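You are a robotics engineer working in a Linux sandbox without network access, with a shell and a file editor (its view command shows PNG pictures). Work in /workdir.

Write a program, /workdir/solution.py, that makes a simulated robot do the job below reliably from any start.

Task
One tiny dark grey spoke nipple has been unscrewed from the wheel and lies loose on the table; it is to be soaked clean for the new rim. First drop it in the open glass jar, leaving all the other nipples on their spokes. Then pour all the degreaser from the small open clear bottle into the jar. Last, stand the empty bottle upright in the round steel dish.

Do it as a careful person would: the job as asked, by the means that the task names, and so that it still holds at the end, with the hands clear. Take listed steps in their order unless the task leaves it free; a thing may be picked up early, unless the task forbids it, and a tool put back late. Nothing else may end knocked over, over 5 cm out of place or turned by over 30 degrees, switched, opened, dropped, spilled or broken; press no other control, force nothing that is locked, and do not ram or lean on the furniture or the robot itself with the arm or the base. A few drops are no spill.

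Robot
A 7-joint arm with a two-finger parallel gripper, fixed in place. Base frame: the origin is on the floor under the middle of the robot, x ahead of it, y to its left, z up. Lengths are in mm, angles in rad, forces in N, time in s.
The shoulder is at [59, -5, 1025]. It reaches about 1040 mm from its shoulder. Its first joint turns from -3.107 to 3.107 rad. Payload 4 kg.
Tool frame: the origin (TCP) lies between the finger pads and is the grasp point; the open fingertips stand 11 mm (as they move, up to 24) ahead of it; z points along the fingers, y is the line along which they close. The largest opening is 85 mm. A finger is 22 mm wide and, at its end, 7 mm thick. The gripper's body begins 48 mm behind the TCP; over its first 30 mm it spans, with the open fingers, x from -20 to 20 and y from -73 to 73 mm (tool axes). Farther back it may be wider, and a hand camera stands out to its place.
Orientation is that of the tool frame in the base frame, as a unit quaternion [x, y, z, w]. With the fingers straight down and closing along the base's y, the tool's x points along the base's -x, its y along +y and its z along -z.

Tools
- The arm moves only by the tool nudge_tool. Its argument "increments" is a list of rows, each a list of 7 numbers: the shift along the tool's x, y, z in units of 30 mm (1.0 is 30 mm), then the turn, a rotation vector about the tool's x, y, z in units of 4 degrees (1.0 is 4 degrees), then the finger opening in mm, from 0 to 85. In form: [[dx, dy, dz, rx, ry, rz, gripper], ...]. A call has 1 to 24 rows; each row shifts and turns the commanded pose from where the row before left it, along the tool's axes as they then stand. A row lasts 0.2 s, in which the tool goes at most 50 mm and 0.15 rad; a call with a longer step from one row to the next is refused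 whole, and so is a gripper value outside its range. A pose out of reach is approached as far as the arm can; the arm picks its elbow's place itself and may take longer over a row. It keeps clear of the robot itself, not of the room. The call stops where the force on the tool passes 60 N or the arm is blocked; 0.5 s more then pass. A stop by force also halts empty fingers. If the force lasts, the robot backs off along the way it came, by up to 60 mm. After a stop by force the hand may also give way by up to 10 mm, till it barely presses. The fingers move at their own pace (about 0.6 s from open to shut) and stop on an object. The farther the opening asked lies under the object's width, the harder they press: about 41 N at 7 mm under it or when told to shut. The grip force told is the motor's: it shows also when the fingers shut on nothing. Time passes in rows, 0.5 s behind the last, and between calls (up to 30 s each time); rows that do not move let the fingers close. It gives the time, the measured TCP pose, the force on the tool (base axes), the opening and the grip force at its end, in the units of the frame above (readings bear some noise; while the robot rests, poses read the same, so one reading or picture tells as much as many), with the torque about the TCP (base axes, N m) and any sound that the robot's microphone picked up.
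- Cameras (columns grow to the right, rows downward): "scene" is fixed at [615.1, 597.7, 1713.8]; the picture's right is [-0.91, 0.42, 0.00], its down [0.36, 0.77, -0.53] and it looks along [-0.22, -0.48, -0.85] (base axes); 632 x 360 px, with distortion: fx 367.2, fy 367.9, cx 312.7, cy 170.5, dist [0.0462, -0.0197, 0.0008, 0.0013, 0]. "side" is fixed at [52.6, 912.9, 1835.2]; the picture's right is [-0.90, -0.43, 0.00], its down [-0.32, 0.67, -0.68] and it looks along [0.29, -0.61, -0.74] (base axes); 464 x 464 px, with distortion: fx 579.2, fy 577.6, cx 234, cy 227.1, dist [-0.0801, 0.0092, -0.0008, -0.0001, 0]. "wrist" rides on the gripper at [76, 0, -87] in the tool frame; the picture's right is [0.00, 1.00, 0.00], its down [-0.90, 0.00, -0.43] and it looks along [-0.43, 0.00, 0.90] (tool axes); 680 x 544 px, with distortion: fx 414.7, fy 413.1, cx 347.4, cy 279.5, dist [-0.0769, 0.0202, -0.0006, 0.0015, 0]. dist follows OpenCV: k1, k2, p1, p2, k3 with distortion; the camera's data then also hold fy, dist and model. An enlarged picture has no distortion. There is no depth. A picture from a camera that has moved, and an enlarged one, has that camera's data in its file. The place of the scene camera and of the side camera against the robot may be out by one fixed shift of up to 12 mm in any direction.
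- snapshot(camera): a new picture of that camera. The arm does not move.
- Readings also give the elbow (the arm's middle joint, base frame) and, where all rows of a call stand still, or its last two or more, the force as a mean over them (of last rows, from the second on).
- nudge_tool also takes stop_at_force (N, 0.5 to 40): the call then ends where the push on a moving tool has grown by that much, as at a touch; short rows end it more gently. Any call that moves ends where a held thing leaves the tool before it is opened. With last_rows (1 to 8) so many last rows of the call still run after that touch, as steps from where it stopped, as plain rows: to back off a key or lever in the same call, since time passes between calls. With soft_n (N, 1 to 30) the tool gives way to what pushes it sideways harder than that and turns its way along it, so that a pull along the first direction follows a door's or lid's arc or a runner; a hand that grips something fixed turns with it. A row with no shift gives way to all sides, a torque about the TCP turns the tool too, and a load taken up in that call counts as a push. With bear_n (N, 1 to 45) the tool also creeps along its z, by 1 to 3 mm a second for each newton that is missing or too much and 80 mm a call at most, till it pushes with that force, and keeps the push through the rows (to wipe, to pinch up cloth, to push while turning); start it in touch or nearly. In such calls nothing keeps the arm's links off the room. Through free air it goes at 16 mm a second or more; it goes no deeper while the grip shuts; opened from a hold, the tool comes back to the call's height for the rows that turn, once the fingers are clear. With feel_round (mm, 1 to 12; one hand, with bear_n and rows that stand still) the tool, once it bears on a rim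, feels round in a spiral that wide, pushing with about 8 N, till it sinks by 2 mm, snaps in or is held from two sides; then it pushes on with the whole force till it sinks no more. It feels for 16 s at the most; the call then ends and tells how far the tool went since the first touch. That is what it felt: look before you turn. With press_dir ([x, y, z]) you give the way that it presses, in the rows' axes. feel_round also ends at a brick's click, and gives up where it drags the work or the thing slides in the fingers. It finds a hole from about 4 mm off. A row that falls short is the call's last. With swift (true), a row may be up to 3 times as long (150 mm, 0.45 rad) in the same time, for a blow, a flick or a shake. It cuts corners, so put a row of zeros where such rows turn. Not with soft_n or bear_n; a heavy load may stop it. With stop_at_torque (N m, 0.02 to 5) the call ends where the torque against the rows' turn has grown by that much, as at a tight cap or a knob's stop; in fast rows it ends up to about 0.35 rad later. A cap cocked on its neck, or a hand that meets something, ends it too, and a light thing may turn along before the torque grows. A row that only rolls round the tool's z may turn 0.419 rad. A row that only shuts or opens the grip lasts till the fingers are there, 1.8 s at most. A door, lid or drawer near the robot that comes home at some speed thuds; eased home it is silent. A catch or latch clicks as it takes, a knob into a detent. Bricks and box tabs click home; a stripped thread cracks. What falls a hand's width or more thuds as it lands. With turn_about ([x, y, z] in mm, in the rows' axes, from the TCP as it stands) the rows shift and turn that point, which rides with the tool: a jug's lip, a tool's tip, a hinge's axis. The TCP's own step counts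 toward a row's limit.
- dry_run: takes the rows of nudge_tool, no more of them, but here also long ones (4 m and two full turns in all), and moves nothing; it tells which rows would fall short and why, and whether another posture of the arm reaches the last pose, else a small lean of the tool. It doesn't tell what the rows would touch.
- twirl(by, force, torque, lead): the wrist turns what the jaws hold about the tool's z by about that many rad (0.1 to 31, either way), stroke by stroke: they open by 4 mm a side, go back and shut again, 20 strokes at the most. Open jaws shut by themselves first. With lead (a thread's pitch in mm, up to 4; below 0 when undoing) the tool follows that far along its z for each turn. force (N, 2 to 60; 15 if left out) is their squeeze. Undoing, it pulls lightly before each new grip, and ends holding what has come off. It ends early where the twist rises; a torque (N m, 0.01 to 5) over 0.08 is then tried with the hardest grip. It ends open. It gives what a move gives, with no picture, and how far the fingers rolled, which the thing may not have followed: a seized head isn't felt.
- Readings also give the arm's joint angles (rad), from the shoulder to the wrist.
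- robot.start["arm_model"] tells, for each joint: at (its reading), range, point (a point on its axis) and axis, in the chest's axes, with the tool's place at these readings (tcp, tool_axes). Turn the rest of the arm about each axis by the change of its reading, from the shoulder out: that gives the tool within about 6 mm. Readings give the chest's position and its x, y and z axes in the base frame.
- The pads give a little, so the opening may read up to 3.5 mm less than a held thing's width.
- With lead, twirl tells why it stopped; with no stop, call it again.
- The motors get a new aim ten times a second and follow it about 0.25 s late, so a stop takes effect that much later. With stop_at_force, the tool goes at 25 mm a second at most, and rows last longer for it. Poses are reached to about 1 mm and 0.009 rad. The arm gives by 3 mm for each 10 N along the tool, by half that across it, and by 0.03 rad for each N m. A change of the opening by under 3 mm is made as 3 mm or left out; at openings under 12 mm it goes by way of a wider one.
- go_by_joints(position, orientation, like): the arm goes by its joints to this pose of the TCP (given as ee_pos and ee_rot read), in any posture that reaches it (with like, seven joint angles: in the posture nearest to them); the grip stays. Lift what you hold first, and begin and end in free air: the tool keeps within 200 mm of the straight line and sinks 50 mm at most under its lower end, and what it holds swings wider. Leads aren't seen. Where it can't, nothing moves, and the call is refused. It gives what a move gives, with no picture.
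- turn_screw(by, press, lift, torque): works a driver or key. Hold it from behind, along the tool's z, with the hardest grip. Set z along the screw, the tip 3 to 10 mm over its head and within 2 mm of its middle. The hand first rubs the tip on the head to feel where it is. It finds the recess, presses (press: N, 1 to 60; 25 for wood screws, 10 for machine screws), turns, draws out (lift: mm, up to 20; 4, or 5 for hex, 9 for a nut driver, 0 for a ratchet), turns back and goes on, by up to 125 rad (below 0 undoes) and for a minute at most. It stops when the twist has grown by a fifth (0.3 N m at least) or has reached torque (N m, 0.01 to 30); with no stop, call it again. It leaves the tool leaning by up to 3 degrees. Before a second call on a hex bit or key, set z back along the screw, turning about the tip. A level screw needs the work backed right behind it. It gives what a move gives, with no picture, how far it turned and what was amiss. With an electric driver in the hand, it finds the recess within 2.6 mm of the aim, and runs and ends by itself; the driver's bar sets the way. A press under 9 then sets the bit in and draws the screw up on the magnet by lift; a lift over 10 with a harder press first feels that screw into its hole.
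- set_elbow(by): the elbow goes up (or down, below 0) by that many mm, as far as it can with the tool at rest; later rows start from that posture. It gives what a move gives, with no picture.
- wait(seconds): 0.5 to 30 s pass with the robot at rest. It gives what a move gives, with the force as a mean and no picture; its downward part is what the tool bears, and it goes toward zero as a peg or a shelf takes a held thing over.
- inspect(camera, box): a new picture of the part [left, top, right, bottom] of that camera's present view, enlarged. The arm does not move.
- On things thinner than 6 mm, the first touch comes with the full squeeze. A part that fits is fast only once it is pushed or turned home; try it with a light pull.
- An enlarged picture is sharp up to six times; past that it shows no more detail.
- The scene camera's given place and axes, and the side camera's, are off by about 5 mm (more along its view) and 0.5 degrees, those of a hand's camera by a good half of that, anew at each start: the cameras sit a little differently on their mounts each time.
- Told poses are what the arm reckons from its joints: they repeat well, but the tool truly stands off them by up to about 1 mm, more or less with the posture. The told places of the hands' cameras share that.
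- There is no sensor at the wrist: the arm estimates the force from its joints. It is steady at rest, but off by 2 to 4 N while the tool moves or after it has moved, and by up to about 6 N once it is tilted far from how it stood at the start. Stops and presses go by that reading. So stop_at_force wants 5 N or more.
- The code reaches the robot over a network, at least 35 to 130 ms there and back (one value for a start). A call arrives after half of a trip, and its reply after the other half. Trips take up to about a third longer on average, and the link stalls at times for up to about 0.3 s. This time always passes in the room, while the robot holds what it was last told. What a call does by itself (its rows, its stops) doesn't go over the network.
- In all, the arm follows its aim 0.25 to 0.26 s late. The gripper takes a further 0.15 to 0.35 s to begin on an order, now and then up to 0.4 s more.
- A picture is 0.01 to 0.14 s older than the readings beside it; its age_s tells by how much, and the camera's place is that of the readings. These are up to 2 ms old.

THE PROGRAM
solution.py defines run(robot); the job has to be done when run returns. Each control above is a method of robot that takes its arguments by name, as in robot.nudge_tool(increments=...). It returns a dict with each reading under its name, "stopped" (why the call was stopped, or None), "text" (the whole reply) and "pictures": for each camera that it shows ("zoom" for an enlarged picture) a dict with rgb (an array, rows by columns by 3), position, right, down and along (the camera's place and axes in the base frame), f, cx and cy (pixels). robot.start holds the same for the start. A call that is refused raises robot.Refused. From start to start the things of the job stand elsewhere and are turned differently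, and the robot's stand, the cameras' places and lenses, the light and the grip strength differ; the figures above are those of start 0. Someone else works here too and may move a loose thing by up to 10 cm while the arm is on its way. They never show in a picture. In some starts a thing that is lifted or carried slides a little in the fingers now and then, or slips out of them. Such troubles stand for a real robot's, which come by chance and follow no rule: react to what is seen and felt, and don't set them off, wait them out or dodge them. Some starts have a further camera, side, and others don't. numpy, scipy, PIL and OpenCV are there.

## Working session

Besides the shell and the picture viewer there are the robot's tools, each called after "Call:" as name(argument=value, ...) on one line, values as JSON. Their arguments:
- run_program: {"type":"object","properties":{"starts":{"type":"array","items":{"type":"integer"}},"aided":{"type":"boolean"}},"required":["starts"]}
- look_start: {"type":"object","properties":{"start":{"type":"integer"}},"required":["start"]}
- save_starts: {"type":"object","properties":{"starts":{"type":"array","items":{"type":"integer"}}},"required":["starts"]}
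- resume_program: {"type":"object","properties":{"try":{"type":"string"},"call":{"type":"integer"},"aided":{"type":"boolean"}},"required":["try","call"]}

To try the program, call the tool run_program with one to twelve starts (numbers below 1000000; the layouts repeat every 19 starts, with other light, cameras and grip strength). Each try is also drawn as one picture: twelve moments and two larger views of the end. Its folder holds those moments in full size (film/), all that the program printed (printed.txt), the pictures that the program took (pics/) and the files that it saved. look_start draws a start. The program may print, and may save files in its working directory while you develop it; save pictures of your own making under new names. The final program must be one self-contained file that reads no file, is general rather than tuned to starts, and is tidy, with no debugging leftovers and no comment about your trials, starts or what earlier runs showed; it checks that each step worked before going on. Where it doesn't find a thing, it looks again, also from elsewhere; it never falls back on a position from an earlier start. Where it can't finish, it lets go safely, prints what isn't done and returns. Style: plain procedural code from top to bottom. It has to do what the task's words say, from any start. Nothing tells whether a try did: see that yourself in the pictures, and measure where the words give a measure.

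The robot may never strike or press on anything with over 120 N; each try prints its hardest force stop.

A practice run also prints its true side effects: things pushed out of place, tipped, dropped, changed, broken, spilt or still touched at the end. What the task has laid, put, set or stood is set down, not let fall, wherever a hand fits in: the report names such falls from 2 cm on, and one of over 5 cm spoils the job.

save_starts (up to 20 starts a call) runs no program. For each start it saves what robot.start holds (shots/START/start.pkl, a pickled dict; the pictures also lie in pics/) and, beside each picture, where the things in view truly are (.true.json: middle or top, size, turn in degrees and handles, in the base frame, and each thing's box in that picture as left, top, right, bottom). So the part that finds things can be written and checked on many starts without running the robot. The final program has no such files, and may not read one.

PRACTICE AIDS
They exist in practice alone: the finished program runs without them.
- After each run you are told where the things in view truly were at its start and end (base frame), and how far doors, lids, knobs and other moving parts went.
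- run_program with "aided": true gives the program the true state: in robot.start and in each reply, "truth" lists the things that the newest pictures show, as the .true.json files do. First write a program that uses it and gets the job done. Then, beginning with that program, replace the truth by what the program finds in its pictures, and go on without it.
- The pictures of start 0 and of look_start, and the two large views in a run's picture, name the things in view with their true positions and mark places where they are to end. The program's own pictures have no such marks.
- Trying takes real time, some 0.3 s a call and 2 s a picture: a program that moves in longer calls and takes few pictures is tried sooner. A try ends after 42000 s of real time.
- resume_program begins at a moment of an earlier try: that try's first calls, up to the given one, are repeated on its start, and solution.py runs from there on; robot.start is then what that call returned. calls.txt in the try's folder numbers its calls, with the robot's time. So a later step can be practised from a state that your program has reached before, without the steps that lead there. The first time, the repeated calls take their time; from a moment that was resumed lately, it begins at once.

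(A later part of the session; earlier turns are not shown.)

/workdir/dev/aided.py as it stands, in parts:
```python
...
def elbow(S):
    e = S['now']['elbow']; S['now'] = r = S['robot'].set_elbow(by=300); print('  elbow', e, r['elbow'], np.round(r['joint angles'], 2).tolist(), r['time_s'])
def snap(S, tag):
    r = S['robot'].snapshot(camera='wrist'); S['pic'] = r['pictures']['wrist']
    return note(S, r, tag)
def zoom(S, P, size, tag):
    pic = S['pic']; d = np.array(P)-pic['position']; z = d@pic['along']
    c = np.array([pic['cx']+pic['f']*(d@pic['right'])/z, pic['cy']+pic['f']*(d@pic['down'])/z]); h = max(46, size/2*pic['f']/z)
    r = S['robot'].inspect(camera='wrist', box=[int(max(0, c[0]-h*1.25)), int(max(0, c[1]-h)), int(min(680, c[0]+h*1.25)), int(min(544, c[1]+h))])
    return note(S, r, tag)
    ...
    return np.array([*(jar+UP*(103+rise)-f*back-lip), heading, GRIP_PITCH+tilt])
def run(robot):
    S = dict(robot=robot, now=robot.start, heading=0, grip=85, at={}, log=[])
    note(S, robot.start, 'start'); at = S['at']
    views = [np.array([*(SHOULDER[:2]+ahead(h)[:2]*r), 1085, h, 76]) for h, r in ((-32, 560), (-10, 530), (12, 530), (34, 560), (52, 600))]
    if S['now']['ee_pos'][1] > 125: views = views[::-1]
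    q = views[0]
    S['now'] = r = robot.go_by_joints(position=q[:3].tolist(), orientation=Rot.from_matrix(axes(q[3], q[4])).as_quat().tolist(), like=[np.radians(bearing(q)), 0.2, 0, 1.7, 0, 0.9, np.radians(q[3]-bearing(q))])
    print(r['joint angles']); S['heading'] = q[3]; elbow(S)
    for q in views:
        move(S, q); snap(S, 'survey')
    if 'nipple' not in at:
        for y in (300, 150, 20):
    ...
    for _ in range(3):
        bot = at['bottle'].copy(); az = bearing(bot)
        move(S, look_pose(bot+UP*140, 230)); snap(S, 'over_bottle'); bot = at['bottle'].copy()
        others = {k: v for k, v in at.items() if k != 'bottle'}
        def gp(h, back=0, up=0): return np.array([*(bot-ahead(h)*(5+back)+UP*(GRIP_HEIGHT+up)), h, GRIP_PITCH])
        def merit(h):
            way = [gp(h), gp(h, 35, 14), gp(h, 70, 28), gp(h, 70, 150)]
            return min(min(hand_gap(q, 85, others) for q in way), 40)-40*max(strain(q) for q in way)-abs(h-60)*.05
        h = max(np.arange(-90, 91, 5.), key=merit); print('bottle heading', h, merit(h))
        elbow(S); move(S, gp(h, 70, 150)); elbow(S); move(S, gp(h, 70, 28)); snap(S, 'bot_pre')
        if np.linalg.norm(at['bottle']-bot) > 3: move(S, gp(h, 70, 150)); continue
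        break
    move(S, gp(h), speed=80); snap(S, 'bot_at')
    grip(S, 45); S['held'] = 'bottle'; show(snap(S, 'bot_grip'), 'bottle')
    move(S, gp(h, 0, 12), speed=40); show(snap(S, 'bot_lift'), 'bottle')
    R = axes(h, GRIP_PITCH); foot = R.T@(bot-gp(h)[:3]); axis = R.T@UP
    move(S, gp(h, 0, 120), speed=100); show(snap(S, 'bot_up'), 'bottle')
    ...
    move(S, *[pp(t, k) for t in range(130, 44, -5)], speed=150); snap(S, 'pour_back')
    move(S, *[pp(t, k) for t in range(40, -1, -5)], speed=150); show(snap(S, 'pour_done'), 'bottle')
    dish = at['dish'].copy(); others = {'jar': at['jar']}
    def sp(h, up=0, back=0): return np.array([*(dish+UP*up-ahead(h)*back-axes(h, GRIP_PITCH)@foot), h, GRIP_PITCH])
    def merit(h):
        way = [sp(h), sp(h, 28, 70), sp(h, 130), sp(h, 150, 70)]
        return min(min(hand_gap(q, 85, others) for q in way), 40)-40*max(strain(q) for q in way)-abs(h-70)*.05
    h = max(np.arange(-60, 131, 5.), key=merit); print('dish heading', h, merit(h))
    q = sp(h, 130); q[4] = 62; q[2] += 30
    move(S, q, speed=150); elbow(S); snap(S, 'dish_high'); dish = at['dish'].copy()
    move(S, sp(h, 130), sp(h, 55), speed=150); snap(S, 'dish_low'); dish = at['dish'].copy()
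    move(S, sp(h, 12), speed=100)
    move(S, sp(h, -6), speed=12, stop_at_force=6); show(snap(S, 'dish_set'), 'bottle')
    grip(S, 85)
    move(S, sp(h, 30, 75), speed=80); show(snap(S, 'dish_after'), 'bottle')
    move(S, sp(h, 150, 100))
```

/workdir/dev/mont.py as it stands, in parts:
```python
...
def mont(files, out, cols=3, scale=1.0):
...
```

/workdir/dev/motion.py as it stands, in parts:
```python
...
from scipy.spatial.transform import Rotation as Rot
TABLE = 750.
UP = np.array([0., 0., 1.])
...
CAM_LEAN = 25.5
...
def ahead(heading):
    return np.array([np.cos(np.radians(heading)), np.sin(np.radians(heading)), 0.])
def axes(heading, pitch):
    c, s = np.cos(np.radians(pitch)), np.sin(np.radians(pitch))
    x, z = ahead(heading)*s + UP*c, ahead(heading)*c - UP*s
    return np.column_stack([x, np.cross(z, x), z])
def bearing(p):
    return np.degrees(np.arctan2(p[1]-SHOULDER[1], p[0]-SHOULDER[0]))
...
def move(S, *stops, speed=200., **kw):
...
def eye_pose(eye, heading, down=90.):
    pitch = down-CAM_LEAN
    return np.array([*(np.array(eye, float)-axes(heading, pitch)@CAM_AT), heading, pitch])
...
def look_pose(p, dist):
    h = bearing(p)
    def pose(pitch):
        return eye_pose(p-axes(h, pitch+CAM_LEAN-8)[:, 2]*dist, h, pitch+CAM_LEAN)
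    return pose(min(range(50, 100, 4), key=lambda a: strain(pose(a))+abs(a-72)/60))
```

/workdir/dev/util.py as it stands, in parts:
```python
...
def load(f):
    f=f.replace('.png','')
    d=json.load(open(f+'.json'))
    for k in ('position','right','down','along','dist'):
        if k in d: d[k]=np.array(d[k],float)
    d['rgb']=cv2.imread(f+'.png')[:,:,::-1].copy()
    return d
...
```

Call:
run_program(starts=[1], aided=true)

```text
start 1: the program ran to its end; ended at 133 s after 93 calls; force stops 0; side effects: none; picture: runs/006_start1/film.png
truly, at the start (base frame, mm): spoke nipple middle [579.0, 85.0, 757.0], turned -9.0 degrees; glass jar middle [484.0, 206.0, 801.0], turned 78.0 degrees; bottle of degreaser middle [625.0, -29.0, 829.0], turned 34.0 degrees; nipple dish top [484.0, 446.0, 764.0], turned -140.0 degrees; steel parts dish middle [484.0, 446.0, 771.0], turned -140.0 degrees
truly, at the end (base frame, mm): spoke nipple middle [483.0, 205.0, 761.0], turned -22.0 degrees; glass jar middle [484.0, 206.0, 801.0], turned 78.0 degrees; bottle of degreaser middle [483.0, 446.0, 843.0], turned -11.0 degrees; nipple dish top [484.0, 446.0, 764.0], turned -140.0 degrees; steel parts dish middle [484.0, 446.0, 771.0], turned -140.0 degrees; spoke nipple middle [761.0, 409.0, 863.0], turned 43.0 degrees
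truly, parts that move: spoke 4 anticlockwise of the valve hole turns from 0 (shut) to 25 (open) degrees: -0 at the start, -0 to -0 on the way, -0 at the end; spoke 2 anticlockwise of the valve hole turns from 0 (shut) to 25 (open) degrees: -0 at the start, -0 to -0 on the way, -0 at the end; spoke 3 anticlockwise of the valve hole turns from 0 (shut) to 25 (open) degrees: -0 at the start, -0 to -0 on the way, -0 at the end; spoke 5 anticlockwise of the valve hole turns from 0 (shut) to 25 (open) degrees: 0 at the start, 0 to 0 on the way, 0 at the end; spoke 6 anticlockwise of the valve hole turns from 0 (shut) to 25 (open) degrees: -0 at the start, -0 to -0 on the way, -0 at the end; spoke 8 anticlockwise of the valve hole turns from 0 (shut) to 25 (open) degrees: 0 at the start, 0 to 0 on the way, 0 at the end; spoke 1 anticlockwise of the valve hole turns from 0 (shut) to 25 (open) degrees: -0 at the start, -0 to -0 on the way, -0 at the end; spoke 7 anticlockwise of the valve hole turns from 0 (shut) to 25 (open) degrees: 0 at the start, 0 to 0 on the way, 0 at the end
.74, 0.66, 0.98, 0.99] w 54.9 F [0.8, 0.2, -2.9] []
  mv [518.2, 162.1, 919.7, 127.9, 157.0] err [-0.1, 0.6, 0.3, -0.4, -0.1] None 102.2 q [1.33, 0.92, 0.63, 1.75, 0.78, 1.03, 0.82] w 54.9 F [0.6, 1.5, -1.9] []
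   TRUE bottle {'centre': [521.0, 158.0, 918.0], 'yaw': -27.0, 'tilt': 134, 'foot_top_z': [837.0, 999.0]}
  mv [511.0, 131.6, 897.5, 109.9, 67.0] err [0.3, -0.1, -0.1, 0.2, 0.1] None 111.0 q [0.0, 0.61, -0.05, 1.6, -0.4, 1.09, 2.09] w 54.9 F [0.6, 1.6, -1.4] []
  mv [489.5, 177.5, 945.0, 100.9, 22.0] err [-0.1, -0.8, 0.1, -0.2, -0.3] None 114.2 q [-0.38, 0.84, -0.26, 1.68, -0.91, 1.35, 2.48] w 54.9 F [0.3, 1.0, -1.0] []
   TRUE bottle {'centre': [488.0, 182.0, 943.0], 'yaw': 83.0, 'tilt': 1, 'foot_top_z': [864.0, 1023.0]}
dish heading 5.0 36.75
  mv [479.5, 434.4, 988.1, 9.0, 60.3] err [-1.4, 0.1, -0.9, 0.2, -0.1] None 119.9 q [1.02, 0.51, 0.04, 1.5, -2.64, -0.83, 2.03] w 54.1 F [-0.3, -0.8, -2.5] []
  mv [479.0, 445.6, 990.0, 5.0, 62.0] err [-0.4, 0.1, 0.7, 0.0, 0.1] None 120.8 q [1.02, 0.55, 0.03, 1.41, -2.68, -0.92, 2.0] w 54.1 F [0.2, 0.8, -1.4] []
  elbow [179.9, 185.9, 1383.1] [179.8, 185.0, 1383.1] [1.02, 0.55, 0.03, 1.41, -2.68, -0.92, 2.0] 121.7
  mv [479.0, 445.6, 885.0, 5.0, 22.0] err [1.2, -0.7, -0.9, 0.1, -0.0] None 125.1 q [1.74, 1.02, 0.74, 1.9, -1.53, -0.52, 0.3] w 54.1 F [-1.5, -0.4, -2.6] []
  mv [479.0, 445.6, 842.0, 5.0, 22.0] err [0.6, 0.3, 3.7, -0.0, -0.0] None 126.7 q [1.73, 1.1, 0.72, 1.88, -1.49, -0.52, 0.19] w 54.1 F [-2.0, 0.0, 3.8] []
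  mv [479.0, 445.6, 824.0, 5.0, 22.0] err [0.5, 0.2, 21.7, 0.1, -0.0] stopped in row 4: the force on the tool changed by as much as was asked; the commanded pose now lies on the row's line, as far along as the tool got 128.1 q [1.73, 1.1, 0.71, 1.88, -1.49, -0.52, 0.19] w 54.1 F [-0.9, 0.3, -2.0] ["stopped in row 4: the force on the tool changed by as much as was asked; the commanded pose now lies on the row's line, as far along as the tool got"]
   TRUE bottle {'centre': [482.0, 446.0, 843.0], 'yaw': -11.0, 'tilt': 1, 'foot_top_z': [764.0, 923.0]}
  grip 85 85.3 0.1 None 129.2
  mv [404.3, 439.0, 860.0, 5.0, 22.0] err [0.1, -1.2, 0.1, 0.1, 0.2] None 131.2 q [1.87, 1.02, 0.66, 1.98, -1.64, -0.62, 0.26] w 85.3 F [1.0, -0.7, -1.8] []
   TRUE bottle {'centre': [483.0, 446.0, 843.0], 'yaw': -11.0, 'tilt': 0, 'foot_top_z': [764.0, 922.0]}
  mv [379.4, 436.8, 980.0, 5.0, 22.0] err [-0.9, 0.3, -0.1, 0.1, -0.0] None 133.0 q [1.94, 0.71, 0.66, 1.98, -1.84, -0.77, 0.68] w 85.3 F [-0.5, -0.4, -1.6] []
```

```bash
cd /workdir; cat > dev/tags.py <<'E'
import pickle,glob,sys,os
def tagged(run):
    log=pickle.load(open(run+'/log.pkl','rb'))
    fs=sorted(f for f in glob.glob(run+'/pics/*.png') if not os.path.basename(f).startswith('000'))
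    return [(t,f,st,tr) for (t,st,tr),f in zip(log[1:],fs)]
if __name__=='__main__':
    from mont import mont
    import cv2,re,numpy as np
    ims=[]
    for run in sys.argv[4:]:
      for t,f,st,tr in tagged(run):
        if re.fullmatch(sys.argv[1],t):
            im=(255*(cv2.imread(f)/255.)**.8).astype(np.uint8); cv2.putText(im,run.split('_')[-1]+' '+t,(5,25),0,.9,(0,255,255),2); ims.append(im)
    mont(ims,'/tmp/a.png',int(sys.argv[2]),float(sys.argv[3]))
E
ls runs/006_start1; python3 dev/tags.py 'pour.*|dish_(high|low)' 4 0.72 runs/006_start1
```

```text
calls.txt
film
film.png
log.pkl
pics
printed.txt
solution.py
```

View /tmp/a.png

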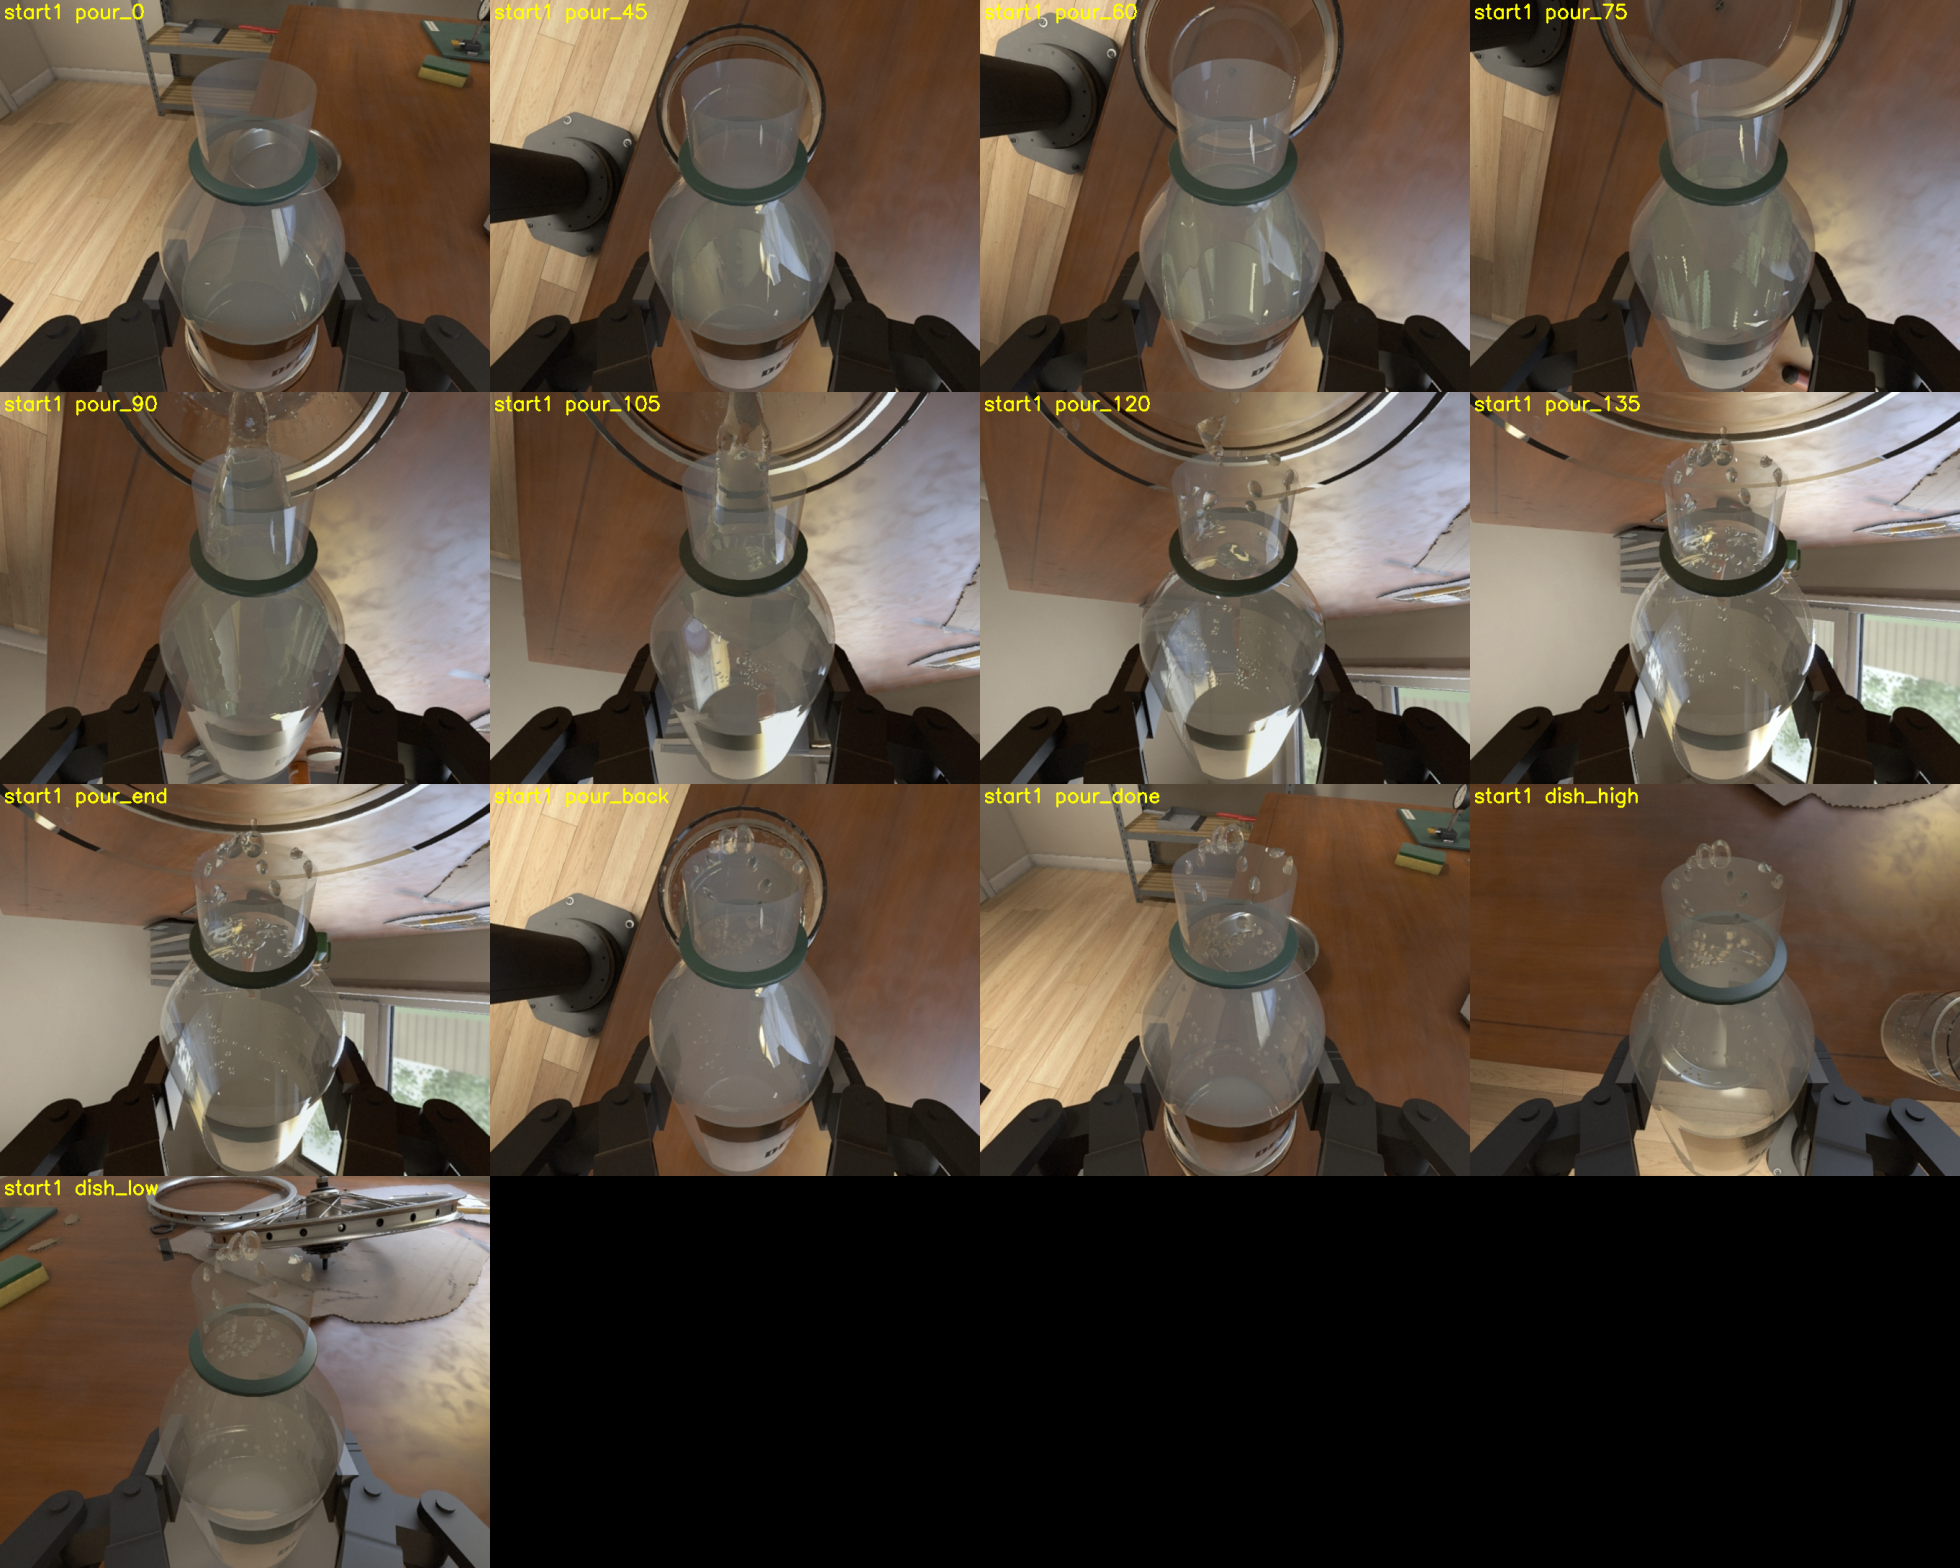

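```bash
cd /workdir
python3 - <<'E'
s=open('dev/aided.py').read()
s=s.replace("dish+UP*up-ahead(h)*back","dish+UP*(14+up)-ahead(h)*back")
s=s.replace("-abs(h-70)*.05\n    h = max(np.arange(-60, 131, 5.), key=merit)","-abs(h-85)*.05\n    h = max(np.arange(bearing(dish)+20, 141, 5.), key=merit)")
s=s.replace("""    q = sp(h, 130); q[4] = 62; q[2] += 30
    move(S, q, speed=150); elbow(S); snap(S, 'dish_high'); dish = at['dish'].copy()
    move(S, sp(h, 130), sp(h, 55), speed=150); snap(S, 'dish_low'); dish = at['dish'].copy()
""","""    def dl(h):
        R = axes(h, 50+CAM_LEAN); d = R@np.array([.1, .48, 1])
        return eye_pose(dish+UP*40-d*300/-d[2], h, 50+CAM_LEAN)
    move(S, dl(h), speed=150); elbow(S); snap(S, 'dish_high'); dish = at['dish'].copy()
    move(S, sp(h, 115), speed=150); move(S, sp(h, 45), speed=150); snap(S, 'dish_low'); dish = at['dish'].copy()
""")
s=s.replace("move(S, sp(h, 150, 100))","move(S, sp(h, 150, 100)); move(S, look_pose(dish+UP*154, 230)); snap(S, 'end'); move(S, look_pose(jar+UP*102, 230)); snap(S, 'jar_end'); zoom(S, jar+UP*5, 110, 'jar_end_z')")
s=s.replace("h = max(np.arange(-90, 91, 5.), key=merit)","h = max(np.arange(az+20, 101, 5.), key=merit)")
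s=s.replace("def run(robot):","def run(robot):\n    try: job(robot)\n    except robot.Refused as e: print('REFUSED', e)\ndef job(robot):")
open('dev/aided.py','w').write(s)
E
cat dev/motion.py dev/aided.py > solution.py
```

```text
(no output)
```

Call:
run_program(starts=[0,2,3,5], aided=true)

```text
start 0: the program ran to its end; ended at 142 s after 98 calls; force stops 0; side effects: none; picture: runs/007_start0/film.png
truly, at the start (base frame, mm): glass jar middle [580.0, 149.0, 801.0], turned 30.0 degrees; bottle of degreaser middle [516.0, -186.0, 829.0], turned -73.0 degrees; nipple dish top [519.0, 421.0, 764.0], turned 142.0 degrees
truly, at the end (base frame, mm): glass jar middle [580.0, 149.0, 801.0], turned 30.0 degrees; bottle of degreaser middle [518.0, 422.0, 843.0], turned -39.0 degrees; nipple dish top [519.0, 421.0, 764.0], turned 142.0 degrees; steel parts dish middle [519.0, 421.0, 771.0], turned 142.0 degrees; spoke 6 anticlockwise of the valve hole middle [855.0, 309.0, 867.0], turned to -0.0 degrees (shut 0.0, open 25.0); spoke 5 anticlockwise of the valve hole middle [824.0, 342.0, 842.0], turned to 0.0 degrees (shut 0.0, open 25.0); spoke 8 anticlockwise of the valve hole middle [868.0, 299.0, 868.0], turned to 0.0 degrees (shut 0.0, open 25.0); spoke 3 anticlockwise of the valve hole middle [821.0, 358.0, 842.0], turned to -0.0 degrees (shut 0.0, open 25.0); spoke 7 anticlockwise of the valve hole middle [864.0, 292.0, 842.0], turned to 0.0 degrees (shut 0.0, open 25.0); spoke 4 anticlockwise of the valve hole middle [828.0, 367.0, 867.0], turned to -0.0 degrees (shut 0.0, open 25.0); spoke 9 anticlockwise of the valve hole middle [878.0, 284.0, 836.0], turned to 0.0 degrees (shut 0.0, open 25.0); spoke 2 anticlockwise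 of the valve hole middle [827.0, 383.0, 862.0], turned to -0.0 degrees (shut 0.0, open 25.0); spoke 10 anticlockwise of the valve hole middle [928.0, 283.0, 850.0], turned to 0.0 degrees (shut 0.0, open 25.0); spoke 1 anticlockwise of the valve hole middle [833.0, 419.0, 825.0], turned to -0.0 degrees (shut 0.0, open 25.0); spoke 12 anticlockwise of the valve hole middle [944.0, 286.0, 848.0], turned to 0.0 degrees (shut 0.0, open 25.0); spoke 27 anticlockwise of the valve hole middle [843.0, 432.0, 822.0], turned to -0.0 degrees (shut 0.0, open 25.0)
truly, parts that move: spoke 6 anticlockwise of the valve hole turns from 0 (shut) to 25 (open) degrees: -0 at the start, -0 to -0 on the way, -0 at the end; spoke 8 anticlockwise of the valve hole turns from 0 (shut) to 25 (open) degrees: 0 at the start, 0 to 0 on the way, 0 at the end; spoke 5 anticlockwise of the valve hole turns from 0 (shut) to 25 (open) degrees: 0 at the start, 0 to 0 on the way, 0 at the end; spoke 7 anticlockwise of the valve hole turns from 0 (shut) to 25 (open) degrees: 0 at the start, 0 to 0 on the way, 0 at the end; spoke 4 anticlockwise of the valve hole turns from 0 (shut) to 25 (open) degrees: -0 at the start, -0 to -0 on the way, -0 at the end; spoke 3 anticlockwise of the valve hole turns from 0 (shut) to 25 (open) degrees: -0 at the start, -0 to -0 on the way, -0 at the end; spoke 9 anticlockwise of the valve hole turns from 0 (shut) to 25 (open) degrees: 0 at the start, 0 to 0 on the way, 0 at the end; spoke 2 anticlockwise of the valve hole turns from 0 (shut) to 25 (open) degrees: -0 at the start, -0 to -0 on the way, -0 at the end
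7.5, 100.0, 67.0] err [0.2, -0.1, -0.2, -0.4, -0.2] None 115.4 q [0.05, 0.74, 0.26, 1.35, -0.58, 1.26, 2.13] w 55.5 F [0.0, 0.5, -0.7] []
  mv [580.5, 120.0, 945.0, 91.0, 22.0] err [-0.7, -0.1, -0.2, 0.2, 0.1] None 118.6 q [-0.3, 0.9, 0.02, 1.46, -1.08, 1.52, 2.42] w 55.5 F [0.6, 0.0, 2.0] []
   TRUE bottle {'centre': [580.0, 125.0, 944.0], 'yaw': -30.0, 'tilt': 0, 'foot_top_z': [864.0, 1023.0]}
dish heading 82.52740016346516 39.87637000817326
  mv [352.9, 328.4, 975.3, 82.5, 50.0] err [-0.2, 0.8, -0.4, -0.1, -0.0] None 121.9 q [0.36, 0.19, -0.11, 2.18, -1.08, 0.62, 1.84] w 55.5 F [-0.3, -0.3, -0.4] []
  elbow [135.9, 23.0, 1438.1] [137.1, 23.0, 1438.0] [0.36, 0.19, -0.11, 2.18, -1.08, 0.62, 1.84] 122.7
  mv [518.3, 416.0, 959.0, 82.5, 22.0] err [0.4, -0.9, -0.1, 0.2, 0.2] None 125.3 q [0.18, 0.73, -0.18, 1.87, -1.68, 0.91, 2.56] w 55.5 F [0.4, 1.5, 1.0] []
  mv [518.3, 416.0, 889.0, 82.5, 22.0] err [-0.7, 0.3, -0.5, -0.3, 0.1] None 126.8 q [0.18, 0.88, -0.18, 1.88, -1.79, 0.93, 2.77] w 55.5 F [0.4, 1.2, 3.0] []
  mv [518.3, 416.0, 856.0, 82.5, 22.0] err [0.2, 0.1, 0.1, 0.5, -0.3] None 128.3 q [0.18, 0.96, -0.17, 1.86, -1.81, 0.96, 2.85] w 55.5 F [-1.3, 0.6, 2.5] []
  mv [518.3, 416.0, 838.0, 82.5, 22.0] err [-0.4, 0.5, 6.5, -0.2, -0.2] stopped in row 9: the force on the tool changed by as much as was asked; the commanded pose now lies on the row's line, as far along as the tool got 130.7 q [0.18, 0.99, -0.17, 1.87, -1.84, 0.96, 2.88] w 55.5 F [-0.1, 1.1, 4.1] ["stopped in row 9: the force on the tool changed by as much as was asked; the commanded pose now lies on the row's line, as far along as the tool got"]
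   TRUE bottle {'centre': [519.0, 422.0, 843.0], 'yaw': -39.0, 'tilt': 0, 'foot_top_z': [764.0, 922.0]}
  grip 85 85.1 0.0 None 132.1
  mv [508.6, 341.7, 874.0, 82.5, 22.0] err [0.6, -0.7, 0.4, 0.1, 0.2] None 134.3 q [0.05, 0.89, -0.12, 1.96, -1.68, 1.04, 2.84] w 85.1 F [-1.4, 1.8, 0.5] []
   TRUE bottle {'centre': [518.0, 422.0, 843.0], 'yaw': -39.0, 'tilt': 0, 'foot_top_z': [764.0, 922.0]}
  mv [505.3, 316.9, 994.0, 82.5, 22.0] err [-1.0, 0.5, 0.0, 0.1, 0.3] None 136.1 q [0.0, 0.6, -0.1, 1.96, -1.49, 1.08, 2.5] w 85.1 F [-1.1, 1.0, 0.7] []
  mv [487.1, 391.7, 1030.3, 42.5, 74.0] err [0.3, 0.1, -0.2, -0.1, -0.4] None 139.7 q [1.21, 0.53, 0.79, 1.37, -0.47, 1.12, 0.35] w 85.1 F [-0.3, -1.5, 1.1] []
  mv [555.6, 142.0, 983.1, 16.0, 82.0] err [0.7, -0.3, 0.5, 0.2, 0.1] None 142.1 q [0.83, 0.55, 0.9, 1.52, -0.5, 1.16, 0.43] w 85.1 F [-1.1, 0.5, 0.4] []

start 2: the program ran to its end; ended at 151 s after 98 calls; force stops 0; side effects: none; picture: runs/007_start2/film.png
truly, at the start (base frame, mm): spoke nipple middle [458.0, 374.0, 757.0], turned 120.0 degrees; glass jar middle [527.0, 162.0, 801.0], turned -156.0 degrees; bottle of degreaser middle [468.0, -217.0, 829.0], turned 133.0 degrees; nipple dish top [521.0, 518.0, 764.0], turned 154.0 degrees
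truly, at the end (base frame, mm): glass jar middle [527.0, 162.0, 801.0], turned -156.0 degrees; bottle of degreaser middle [521.0, 517.0, 843.0], turned 178.0 degrees; nipple dish top [521.0, 518.0, 764.0], turned 154.0 degrees; spoke 5 anticlockwise of the valve hole middle [824.0, 342.0, 842.0], turned to 0.0 degrees (shut 0.0, open 25.0); spoke 6 anticlockwise of the valve hole middle [855.0, 309.0, 867.0], turned to -0.0 degrees (shut 0.0, open 25.0); spoke 3 anticlockwise of the valve hole middle [821.0, 358.0, 842.0], turned to -0.0 degrees (shut 0.0, open 25.0); spoke 4 anticlockwise of the valve hole middle [828.0, 367.0, 867.0], turned to -0.0 degrees (shut 0.0, open 25.0); spoke 8 anticlockwise of the valve hole middle [868.0, 299.0, 868.0], turned to 0.0 degrees (shut 0.0, open 25.0); spoke 7 anticlockwise of the valve hole middle [864.0, 292.0, 842.0], turned to 0.0 degrees (shut 0.0, open 25.0); spoke 2 anticlockwise of the valve hole middle [827.0, 383.0, 862.0], turned to -0.0 degrees (shut 0.0, open 25.0); spoke 9 anticlockwise of the valve hole middle [878.0, 284.0, 836.0], turned to 0.0 degrees (shut 0.0, open 25.0); steel parts dish middle [521.0, 518.0, 771.0], turned 154.0 degrees; spoke 1 anticlockwise of the valve hole middle [833.0, 419.0, 825.0], turned to -0.0 degrees (shut 0.0, open 25.0); spoke 10 anticlockwise of the valve hole middle [928.0, 283.0, 850.0], turned to 0.0 degrees (shut 0.0, open 25.0); spoke 27 anticlockwise of the valve hole middle [843.0, 432.0, 822.0], turned to -0.0 degrees (shut 0.0, open 25.0)
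truly, parts that move: spoke 4 anticlockwise of the valve hole turns from 0 (shut) to 25 (open) degrees: -0 at the start, -0 to -0 on the way, -0 at the end; spoke 2 anticlockwise of the valve hole turns from 0 (shut) to 25 (open) degrees: -0 at the start, -0 to -0 on the way, -0 at the end; spoke 3 anticlockwise of the valve hole turns from 0 (shut) to 25 (open) degrees: -0 at the start, -0 to -0 on the way, -0 at the end; spoke 5 anticlockwise of the valve hole turns from 0 (shut) to 25 (open) degrees: 0 at the start, 0 to 0 on the way, 0 at the end; spoke 6 anticlockwise of the valve hole turns from 0 (shut) to 25 (open) degrees: -0 at the start, -0 to -0 on the way, -0 at the end; spoke 8 anticlockwise of the valve hole turns from 0 (shut) to 25 (open) degrees: 0 at the start, 0 to 0 on the way, 0 at the end; spoke 1 anticlockwise of the valve hole turns from 0 (shut) to 25 (open) degrees: -0 at the start, -0 to -0 on the way, -0 at the end; spoke 7 anticlockwise of the valve hole turns from 0 (shut) to 25 (open) degrees: 0 at the start, 0 to 0 on the way, 0 at the end
67.0] err [-0.1, 0.2, 0.4, -0.0, -0.3] None 120.0 q [0.02, 0.65, 0.14, 1.53, -0.52, 1.16, 2.16] w 55.6 F [1.0, -1.8, -1.1] []
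  mv [529.1, 133.1, 945.0, 94.1, 22.0] err [0.1, -0.1, 0.2, 0.1, 0.1] None 123.5 q [-0.34, 0.84, -0.06, 1.61, -1.02, 1.47, 2.49] w 55.6 F [-0.5, -2.4, 1.7] []
   TRUE bottle {'centre': [529.0, 137.0, 943.0], 'yaw': -171.0, 'tilt': 0, 'foot_top_z': [864.0, 1022.0]}
dish heading 83.3321518175226 39.91660759087613
  mv [356.2, 423.1, 975.3, 83.3, 50.0] err [0.1, -1.0, -0.3, 0.1, -0.0] None 127.8 q [0.54, 0.31, -0.18, 2.02, -1.0, 0.48, 1.58] w 55.6 F [0.5, -2.1, -0.6] []
  elbow [171.0, 60.0, 1425.8] [171.1, 61.2, 1426.1] [0.54, 0.31, -0.18, 2.02, -1.0, 0.48, 1.58] 128.8
  mv [520.4, 513.0, 959.0, 83.3, 22.0] err [0.7, 0.8, 0.7, 0.1, 0.0] None 132.1 q [0.26, 0.82, -0.36, 1.7, -1.72, 0.69, 2.51] w 55.6 F [1.0, -2.2, 0.8] []
  mv [520.4, 513.0, 889.0, 83.3, 22.0] err [-0.4, 0.5, -0.1, -0.2, -0.2] None 133.8 q [0.28, 0.96, -0.34, 1.72, -1.87, 0.73, 2.75] w 55.6 F [1.1, -2.1, 1.3] []
  mv [520.4, 513.0, 856.0, 83.3, 22.0] err [-0.0, 0.2, -0.7, 0.1, -0.0] None 135.4 q [0.29, 1.03, -0.32, 1.71, -1.89, 0.76, 2.81] w 55.6 F [0.4, -2.5, 0.8] []
  mv [520.4, 513.0, 838.0, 83.3, 22.0] err [0.5, 0.3, 6.8, 0.2, -0.0] stopped in row 10: the force on the tool changed by as much as was asked; the commanded pose now lies on the row's line, as far along as the tool got 138.0 q [0.29, 1.05, -0.31, 1.7, -1.9, 0.77, 2.83] w 55.6 F [0.7, -2.2, 1.7] ["stopped in row 10: the force on the tool changed by as much as was asked; the commanded pose now lies on the row's line, as far along as the tool got"]
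   TRUE bottle {'centre': [521.0, 518.0, 843.0], 'yaw': 178.0, 'tilt': 0, 'foot_top_z': [764.0, 922.0]}
  grip 85 85.2 0.1 None 139.6
  mv [511.7, 438.5, 874.0, 83.3, 22.0] err [0.1, -0.6, -0.1, 0.2, -0.0] None 141.8 q [0.16, 0.94, -0.28, 1.85, -1.8, 0.86, 2.82] w 85.2 F [0.0, -2.1, 0.6] []
   TRUE bottle {'centre': [521.0, 517.0, 843.0], 'yaw': 178.0, 'tilt': 0, 'foot_top_z': [764.0, 922.0]}
  mv [508.8, 413.7, 994.0, 83.3, 22.0] err [-0.4, -0.1, -0.4, -0.5, -0.0] None 143.8 q [0.11, 0.66, -0.28, 1.88, -1.61, 0.86, 2.48] w 85.2 F [0.2, -2.4, 0.5] []
  mv [486.4, 479.1, 1027.0, 48.3, 70.0] err [-0.1, -1.2, 0.8, -0.2, -0.3] None 147.4 q [1.22, 0.62, 0.72, 1.22, -0.51, 1.09, 0.33] w 85.2 F [0.9, -0.8, -1.2] []
  mv [520.5, 159.8, 985.4, 19.1, 90.0] err [2.4, 1.4, -0.9, 0.2, 0.2] None 150.4 q [0.84, 0.58, 0.87, 1.45, -0.45, 1.32, 0.39] w 85.2 F [1.7, -0.5, -0.9] []

start 3: the program ran to its end; ended at 147 s after 98 calls; force stops 0; side effects: none; picture: runs/007_start3/film.png
truly, at the start (base frame, mm): spoke nipple middle [420.0, 119.0, 757.0], turned -60.0 degrees; glass jar middle [552.0, -98.0, 801.0], turned 3.0 degrees; bottle of degreaser middle [643.0, -285.0, 829.0], turned 4.0 degrees; nipple dish top [466.0, 510.0, 764.0], turned -98.0 degrees
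truly, at the end (base frame, mm): glass jar middle [552.0, -98.0, 801.0], turned 3.0 degrees; bottle of degreaser middle [466.0, 510.0, 843.0], turned 50.0 degrees; nipple dish top [466.0, 510.0, 764.0], turned -98.0 degrees; flat screwdriver middle [831.0, -208.0, 760.0], turned -14.0 degrees; spanner middle [735.0, -350.0, 754.0], turned -78.0 degrees; axle nut middle [840.0, -285.0, 754.0], turned -90.0 degrees
truly, parts that move: spoke 4 anticlockwise of the valve hole turns from 0 (shut) to 25 (open) degrees: -0 at the start, -0 to -0 on the way, -0 at the end; spoke 2 anticlockwise of the valve hole turns from 0 (shut) to 25 (open) degrees: -0 at the start, -0 to -0 on the way, -0 at the end; spoke 3 anticlockwise of the valve hole turns from 0 (shut) to 25 (open) degrees: -0 at the start, -0 to -0 on the way, -0 at the end; spoke 5 anticlockwise of the valve hole turns from 0 (shut) to 25 (open) degrees: 0 at the start, 0 to 0 on the way, 0 at the end; spoke 6 anticlockwise of the valve hole turns from 0 (shut) to 25 (open) degrees: -0 at the start, -0 to -0 on the way, -0 at the end; spoke 1 anticlockwise of the valve hole turns from 0 (shut) to 25 (open) degrees: -0 at the start, -0 to -0 on the way, -0 at the end; spoke 8 anticlockwise of the valve hole turns from 0 (shut) to 25 (open) degrees: 0 at the start, 0 to 0 on the way, 0 at the end; spoke 28 anticlockwise of the valve hole turns from 0 (shut) to 25 (open) degrees: -0 at the start, -0 to -0 on the way, -0 at the end
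-0.1, -0.3, -0.0] None 115.3 q [-0.46, 0.66, 0.22, 1.5, -0.56, 1.19, 2.17] w 55.5 F [0.3, 0.4, -1.4] []
  mv [539.2, -124.0, 945.0, 63.7, 22.0] err [-0.9, 0.5, -0.4, 0.2, 0.0] None 118.7 q [-0.83, 0.85, -0.0, 1.59, -1.04, 1.5, 2.5] w 55.5 F [0.8, -0.5, -2.1] []
   TRUE bottle {'centre': [541.0, -119.0, 944.0], 'yaw': 28.0, 'tilt': 0, 'foot_top_z': [865.0, 1023.0]}
dish heading 86.47745976194194 39.926127011902906
  mv [306.6, 406.2, 975.3, 86.5, 50.0] err [-0.4, -0.4, -0.7, 0.1, -0.1] None 123.8 q [0.36, 0.25, -0.42, 2.13, -1.0, 0.43, 1.62] w 55.5 F [0.4, 0.5, -1.5] []
  elbow [157.1, 31.1, 1433.3] [157.1, 31.1, 1433.3] [0.36, 0.25, -0.42, 2.13, -1.0, 0.43, 1.62] 124.7
  mv [465.7, 505.0, 959.0, 86.5, 22.0] err [0.2, -0.1, -0.2, -0.3, 0.1] None 127.3 q [-0.18, 1.23, -1.31, 1.84, -1.07, -0.08, 2.35] w 55.5 F [-0.4, -0.5, -2.3] []
  mv [465.7, 505.0, 889.0, 86.5, 22.0] err [-0.1, 0.3, -0.7, 0.4, 0.1] None 128.9 q [-0.19, 1.47, -1.35, 1.83, -0.99, -0.18, 2.48] w 55.5 F [-1.1, -0.9, -2.4] []
  mv [465.7, 505.0, 856.0, 86.5, 22.0] err [0.5, 0.5, 0.5, -0.2, 0.3] None 130.5 q [-0.19, 1.57, -1.36, 1.83, -0.89, -0.23, 2.48] w 55.5 F [-0.2, -0.6, -0.8] []
  mv [465.7, 505.0, 838.0, 86.5, 22.0] err [-0.5, -0.8, 5.5, -0.3, -0.3] stopped in row 10: the force on the tool changed by as much as was asked; the commanded pose now lies on the row's line, as far along as the tool got 133.1 q [-0.19, 1.61, -1.35, 1.83, -0.85, -0.23, 2.47] w 55.5 F [-0.5, -1.2, -0.2] ["stopped in row 10: the force on the tool changed by as much as was asked; the commanded pose now lies on the row's line, as far along as the tool got"]
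   TRUE bottle {'centre': [466.0, 510.0, 843.0], 'yaw': 50.0, 'tilt': 0, 'foot_top_z': [764.0, 922.0]}
  grip 85 85.2 0.1 None 134.4
  mv [461.1, 430.2, 874.0, 86.5, 22.0] err [0.0, -0.1, 0.2, 0.3, -0.2] None 136.6 q [-0.37, 1.46, -1.29, 1.96, -0.87, -0.1, 2.43] w 85.2 F [-1.0, -1.5, -1.8] []
   TRUE bottle {'centre': [466.0, 510.0, 843.0], 'yaw': 50.0, 'tilt': 0, 'foot_top_z': [764.0, 922.0]}
  mv [459.5, 405.2, 994.0, 86.5, 22.0] err [-0.0, 0.6, 0.3, 0.2, 0.3] None 138.6 q [-0.41, 0.98, -1.19, 1.96, -1.05, 0.23, 2.24] w 85.2 F [0.2, -0.9, -1.3] []
  mv [433.6, 469.3, 1027.0, 51.5, 70.0] err [0.9, -0.8, -0.3, -0.2, -0.2] None 142.1 q [1.18, 0.48, 0.46, 1.38, -0.29, 0.98, 0.21] w 85.2 F [-0.3, -0.2, -1.0] []
  mv [536.2, -94.9, 984.6, -11.3, 86.0] err [0.0, -0.4, 1.0, 0.1, -0.1] None 146.2 q [0.33, 0.49, 0.82, 1.55, -0.4, 1.19, 0.36] w 85.2 F [-0.1, 1.3, -0.1] []

start 5: the program ran to its end; ended at 151 s after 100 calls; force stops 0; side effects: none; picture: runs/007_start5/film.png
truly, at the start (base frame, mm): spoke nipple middle [397.0, 133.0, 757.0], turned -128.0 degrees; glass jar middle [508.0, 105.0, 801.0], turned -59.0 degrees; bottle of degreaser middle [632.0, -160.0, 829.0], turned -28.0 degrees; nipple dish top [480.0, 424.0, 764.0], turned -8.0 degrees
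truly, at the end (base frame, mm): glass jar middle [508.0, 105.0, 801.0], turned -59.0 degrees; bottle of degreaser middle [480.0, 425.0, 843.0], turned 13.0 degrees; nipple dish top [480.0, 424.0, 764.0], turned -8.0 degrees; spoke 6 anticlockwise of the valve hole middle [805.0, 309.0, 867.0], turned to -0.0 degrees (shut 0.0, open 25.0); spoke 8 anticlockwise of the valve hole middle [818.0, 300.0, 868.0], turned to 0.0 degrees (shut 0.0, open 25.0); spoke 5 anticlockwise of the valve hole middle [774.0, 343.0, 842.0], turned to 0.0 degrees (shut 0.0, open 25.0); spoke 7 anticlockwise of the valve hole middle [814.0, 292.0, 842.0], turned to 0.0 degrees (shut 0.0, open 25.0); spoke 3 anticlockwise of the valve hole middle [771.0, 358.0, 842.0], turned to -0.0 degrees (shut 0.0, open 25.0); steel parts dish middle [480.0, 424.0, 771.0], turned -8.0 degrees; spoke 4 anticlockwise of the valve hole middle [778.0, 368.0, 867.0], turned to -0.0 degrees (shut 0.0, open 25.0); spoke 9 anticlockwise of the valve hole middle [828.0, 285.0, 836.0], turned to 0.0 degrees (shut 0.0, open 25.0); spoke 2 anticlockwise of the valve hole middle [777.0, 383.0, 862.0], turned to -0.0 degrees (shut 0.0, open 25.0); flat screwdriver middle [781.0, -158.0, 760.0], turned -14.0 degrees; spoke 10 anticlockwise of the valve hole middle [878.0, 283.0, 850.0], turned to 0.0 degrees (shut 0.0, open 25.0); spoke 12 anticlockwise of the valve hole middle [894.0, 287.0, 848.0], turned to 0.0 degrees (shut 0.0, open 25.0); spoke 1 anticlockwise of the valve hole middle [783.0, 419.0, 825.0], turned to -0.0 degrees (shut 0.0, open 25.0)
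truly, parts that move: kitchen scale tare button slides from 0 (shut) to 2 (open) mm: -0 at the start, -0 to -0 on the way, -0 at the end; spoke 6 anticlockwise of the valve hole turns from 0 (shut) to 25 (open) degrees: -0 at the start, -0 to -0 on the way, -0 at the end; spoke 8 anticlockwise of the valve hole turns from 0 (shut) to 25 (open) degrees: 0 at the start, 0 to 0 on the way, 0 at the end; spoke 7 anticlockwise of the valve hole turns from 0 (shut) to 25 (open) degrees: 0 at the start, 0 to 0 on the way, 0 at the end; spoke 5 anticlockwise of the valve hole turns from 0 (shut) to 25 (open) degrees: 0 at the start, 0 to 0 on the way, 0 at the end; spoke 4 anticlockwise of the valve hole turns from 0 (shut) to 25 (open) degrees: -0 at the start, -0 to -0 on the way, -0 at the end; spoke 9 anticlockwise of the valve hole turns from 0 (shut) to 25 (open) degrees: 0 at the start, 0 to 0 on the way, 0 at the end; spoke 3 anticlockwise of the valve hole turns from 0 (shut) to 25 (open) degrees: -0 at the start, -0 to -0 on the way, -0 at the end
.2, 67.0] err [0.1, -0.9, 0.3, -0.3, -0.4] None 123.6 q [-0.23, 0.59, -0.04, 1.64, -0.42, 1.08, 2.12] w 53.6 F [0.5, 0.0, -0.8] []
  mv [507.1, 76.0, 945.0, 88.2, 22.0] err [-0.6, 0.6, -0.3, 0.3, 0.3] None 126.9 q [-0.59, 0.82, -0.23, 1.71, -0.91, 1.37, 2.49] w 53.6 F [1.4, -2.5, -0.3] []
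   TRUE bottle {'centre': [507.0, 82.0, 944.0], 'yaw': 11.0, 'tilt': 0, 'foot_top_z': [864.0, 1023.0]}
dish heading 90.27154194568452 39.73642290271577
  mv [327.9, 309.9, 975.3, 90.3, 50.0] err [0.0, 0.3, 0.9, 0.1, -0.2] None 130.0 q [0.04, 0.2, -0.4, 2.19, -0.96, 0.69, 1.9] w 53.6 F [0.4, -0.9, 0.2] []
  elbow [140.0, -3.1, 1437.9] [141.0, -3.1, 1438.1] [0.04, 0.2, -0.4, 2.19, -0.97, 0.69, 1.9] 130.9
  mv [480.0, 419.0, 959.0, 90.3, 22.0] err [-0.6, 0.5, -1.5, 0.2, 0.3] None 133.4 q [-0.04, 0.8, -0.52, 1.86, -1.43, 0.76, 2.51] w 53.6 F [0.6, -1.3, -1.1] []
  mv [480.0, 419.0, 889.0, 90.3, 22.0] err [0.1, -0.0, -0.1, -0.5, 0.0] None 135.0 q [-0.04, 0.96, -0.52, 1.87, -1.54, 0.72, 2.76] w 53.6 F [2.1, -1.3, -0.3] []
  mv [480.0, 419.0, 856.0, 90.3, 22.0] err [-0.0, 0.1, -0.6, 0.2, -0.2] None 136.4 q [-0.03, 1.04, -0.5, 1.85, -1.55, 0.73, 2.82] w 53.6 F [3.3, -0.9, 0.2] []
  mv [480.0, 419.0, 838.0, 90.3, 22.0] err [-0.1, -0.1, 6.3, 0.2, 0.2] stopped in row 9: the force on the tool changed by as much as was asked; the commanded pose now lies on the row's line, as far along as the tool got 138.9 q [-0.03, 1.06, -0.5, 1.85, -1.56, 0.72, 2.86] w 53.6 F [2.5, -2.3, 2.0] ["stopped in row 9: the force on the tool changed by as much as was asked; the commanded pose now lies on the row's line, as far along as the tool got"]
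   TRUE bottle {'centre': [480.0, 425.0, 843.0], 'yaw': 13.0, 'tilt': 0, 'foot_top_z': [764.0, 922.0]}
  grip 85 85.2 0.0 None 140.2
  mv [480.4, 344.0, 874.0, 90.3, 22.0] err [0.3, -0.6, -0.2, -0.2, -0.1] None 142.4 q [-0.17, 0.96, -0.45, 1.92, -1.4, 0.83, 2.76] w 85.2 F [3.2, -0.1, -0.1] []
   TRUE bottle {'centre': [480.0, 425.0, 843.0], 'yaw': 13.0, 'tilt': 0, 'foot_top_z': [764.0, 922.0]}
  mv [480.5, 319.0, 994.0, 90.3, 22.0] err [-0.3, 0.1, 0.1, -0.2, 0.3] None 144.3 q [-0.23, 0.67, -0.45, 1.91, -1.25, 0.96, 2.42] w 85.2 F [2.0, -1.0, -0.5] []
  mv [455.8, 399.6, 1033.0, 45.3, 78.0] err [-0.7, -0.5, 0.7, -0.0, -0.3] None 148.0 q [1.09, 0.48, 0.51, 1.33, -0.28, 1.18, 0.21] w 85.2 F [0.7, 0.5, 0.5] []
  mv [510.4, 105.6, 985.5, 13.2, 94.0] err [1.7, -0.1, 0.6, 0.3, 0.2] None 150.7 q [0.65, 0.52, 0.69, 1.46, -0.31, 1.35, 0.29] w 85.2 F [-0.4, 1.0, -0.6] []
```

```bash
cd /workdir; grep -H -E 'MOVED|REFUSED|out of reach|left|slip' runs/007*/printed.txt | cut -c1-220; for r in runs/007*; do echo $r $(grep -o ' w [0-9.]*' $r/printed.txt | uniq | tr -d 'w\n'); done
python3 - <<'E'
s=open('dev/motion.py').read()
s=s.replace("TABLE = 750.","import builtins\ndef print(*a):\n    with open('dbg.txt', 'a') as f: builtins.print(*a, file=f)\nTABLE = 750.",1)
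open('dev/motion.py','w').write(s)
E
cat dev/motion.py dev/aided.py > solution.py
cat > dev/pr.sh <<'E'
#!/bin/bash
f=$1/dbg.txt; [ -f $f ] || f=$1/printed.txt
sed 's/None //; s/, /,/g; s/\.0\b//g' $f | cut -c1-${2:-200}
E
```

```text
runs/007_start2/printed.txt:MOVED nipple [520. 154. 750.] [533. 155. 757.] pour_90
runs/007_start3/printed.txt:MOVED nipple [ 541. -111.  750.] [ 545. -115.  757.] pour_90
runs/007_start5/printed.txt:MOVED nipple [711. 409. 750.] [397. 133. 757.] survey
runs/007_start0 85.1 24.8 5.5 20.0 85.1 55.5 85.1
runs/007_start2 85.2 24.0 5.6 20.0 85.2 56.0 55.6 85.2
runs/007_start3 85.2 23.6 5.6 20.1 85.2 55.5 85.2
runs/007_start5 85.2 24.5 5.6 20.1 85.2 54.7 54.4 54.1 53.6 85.2
```

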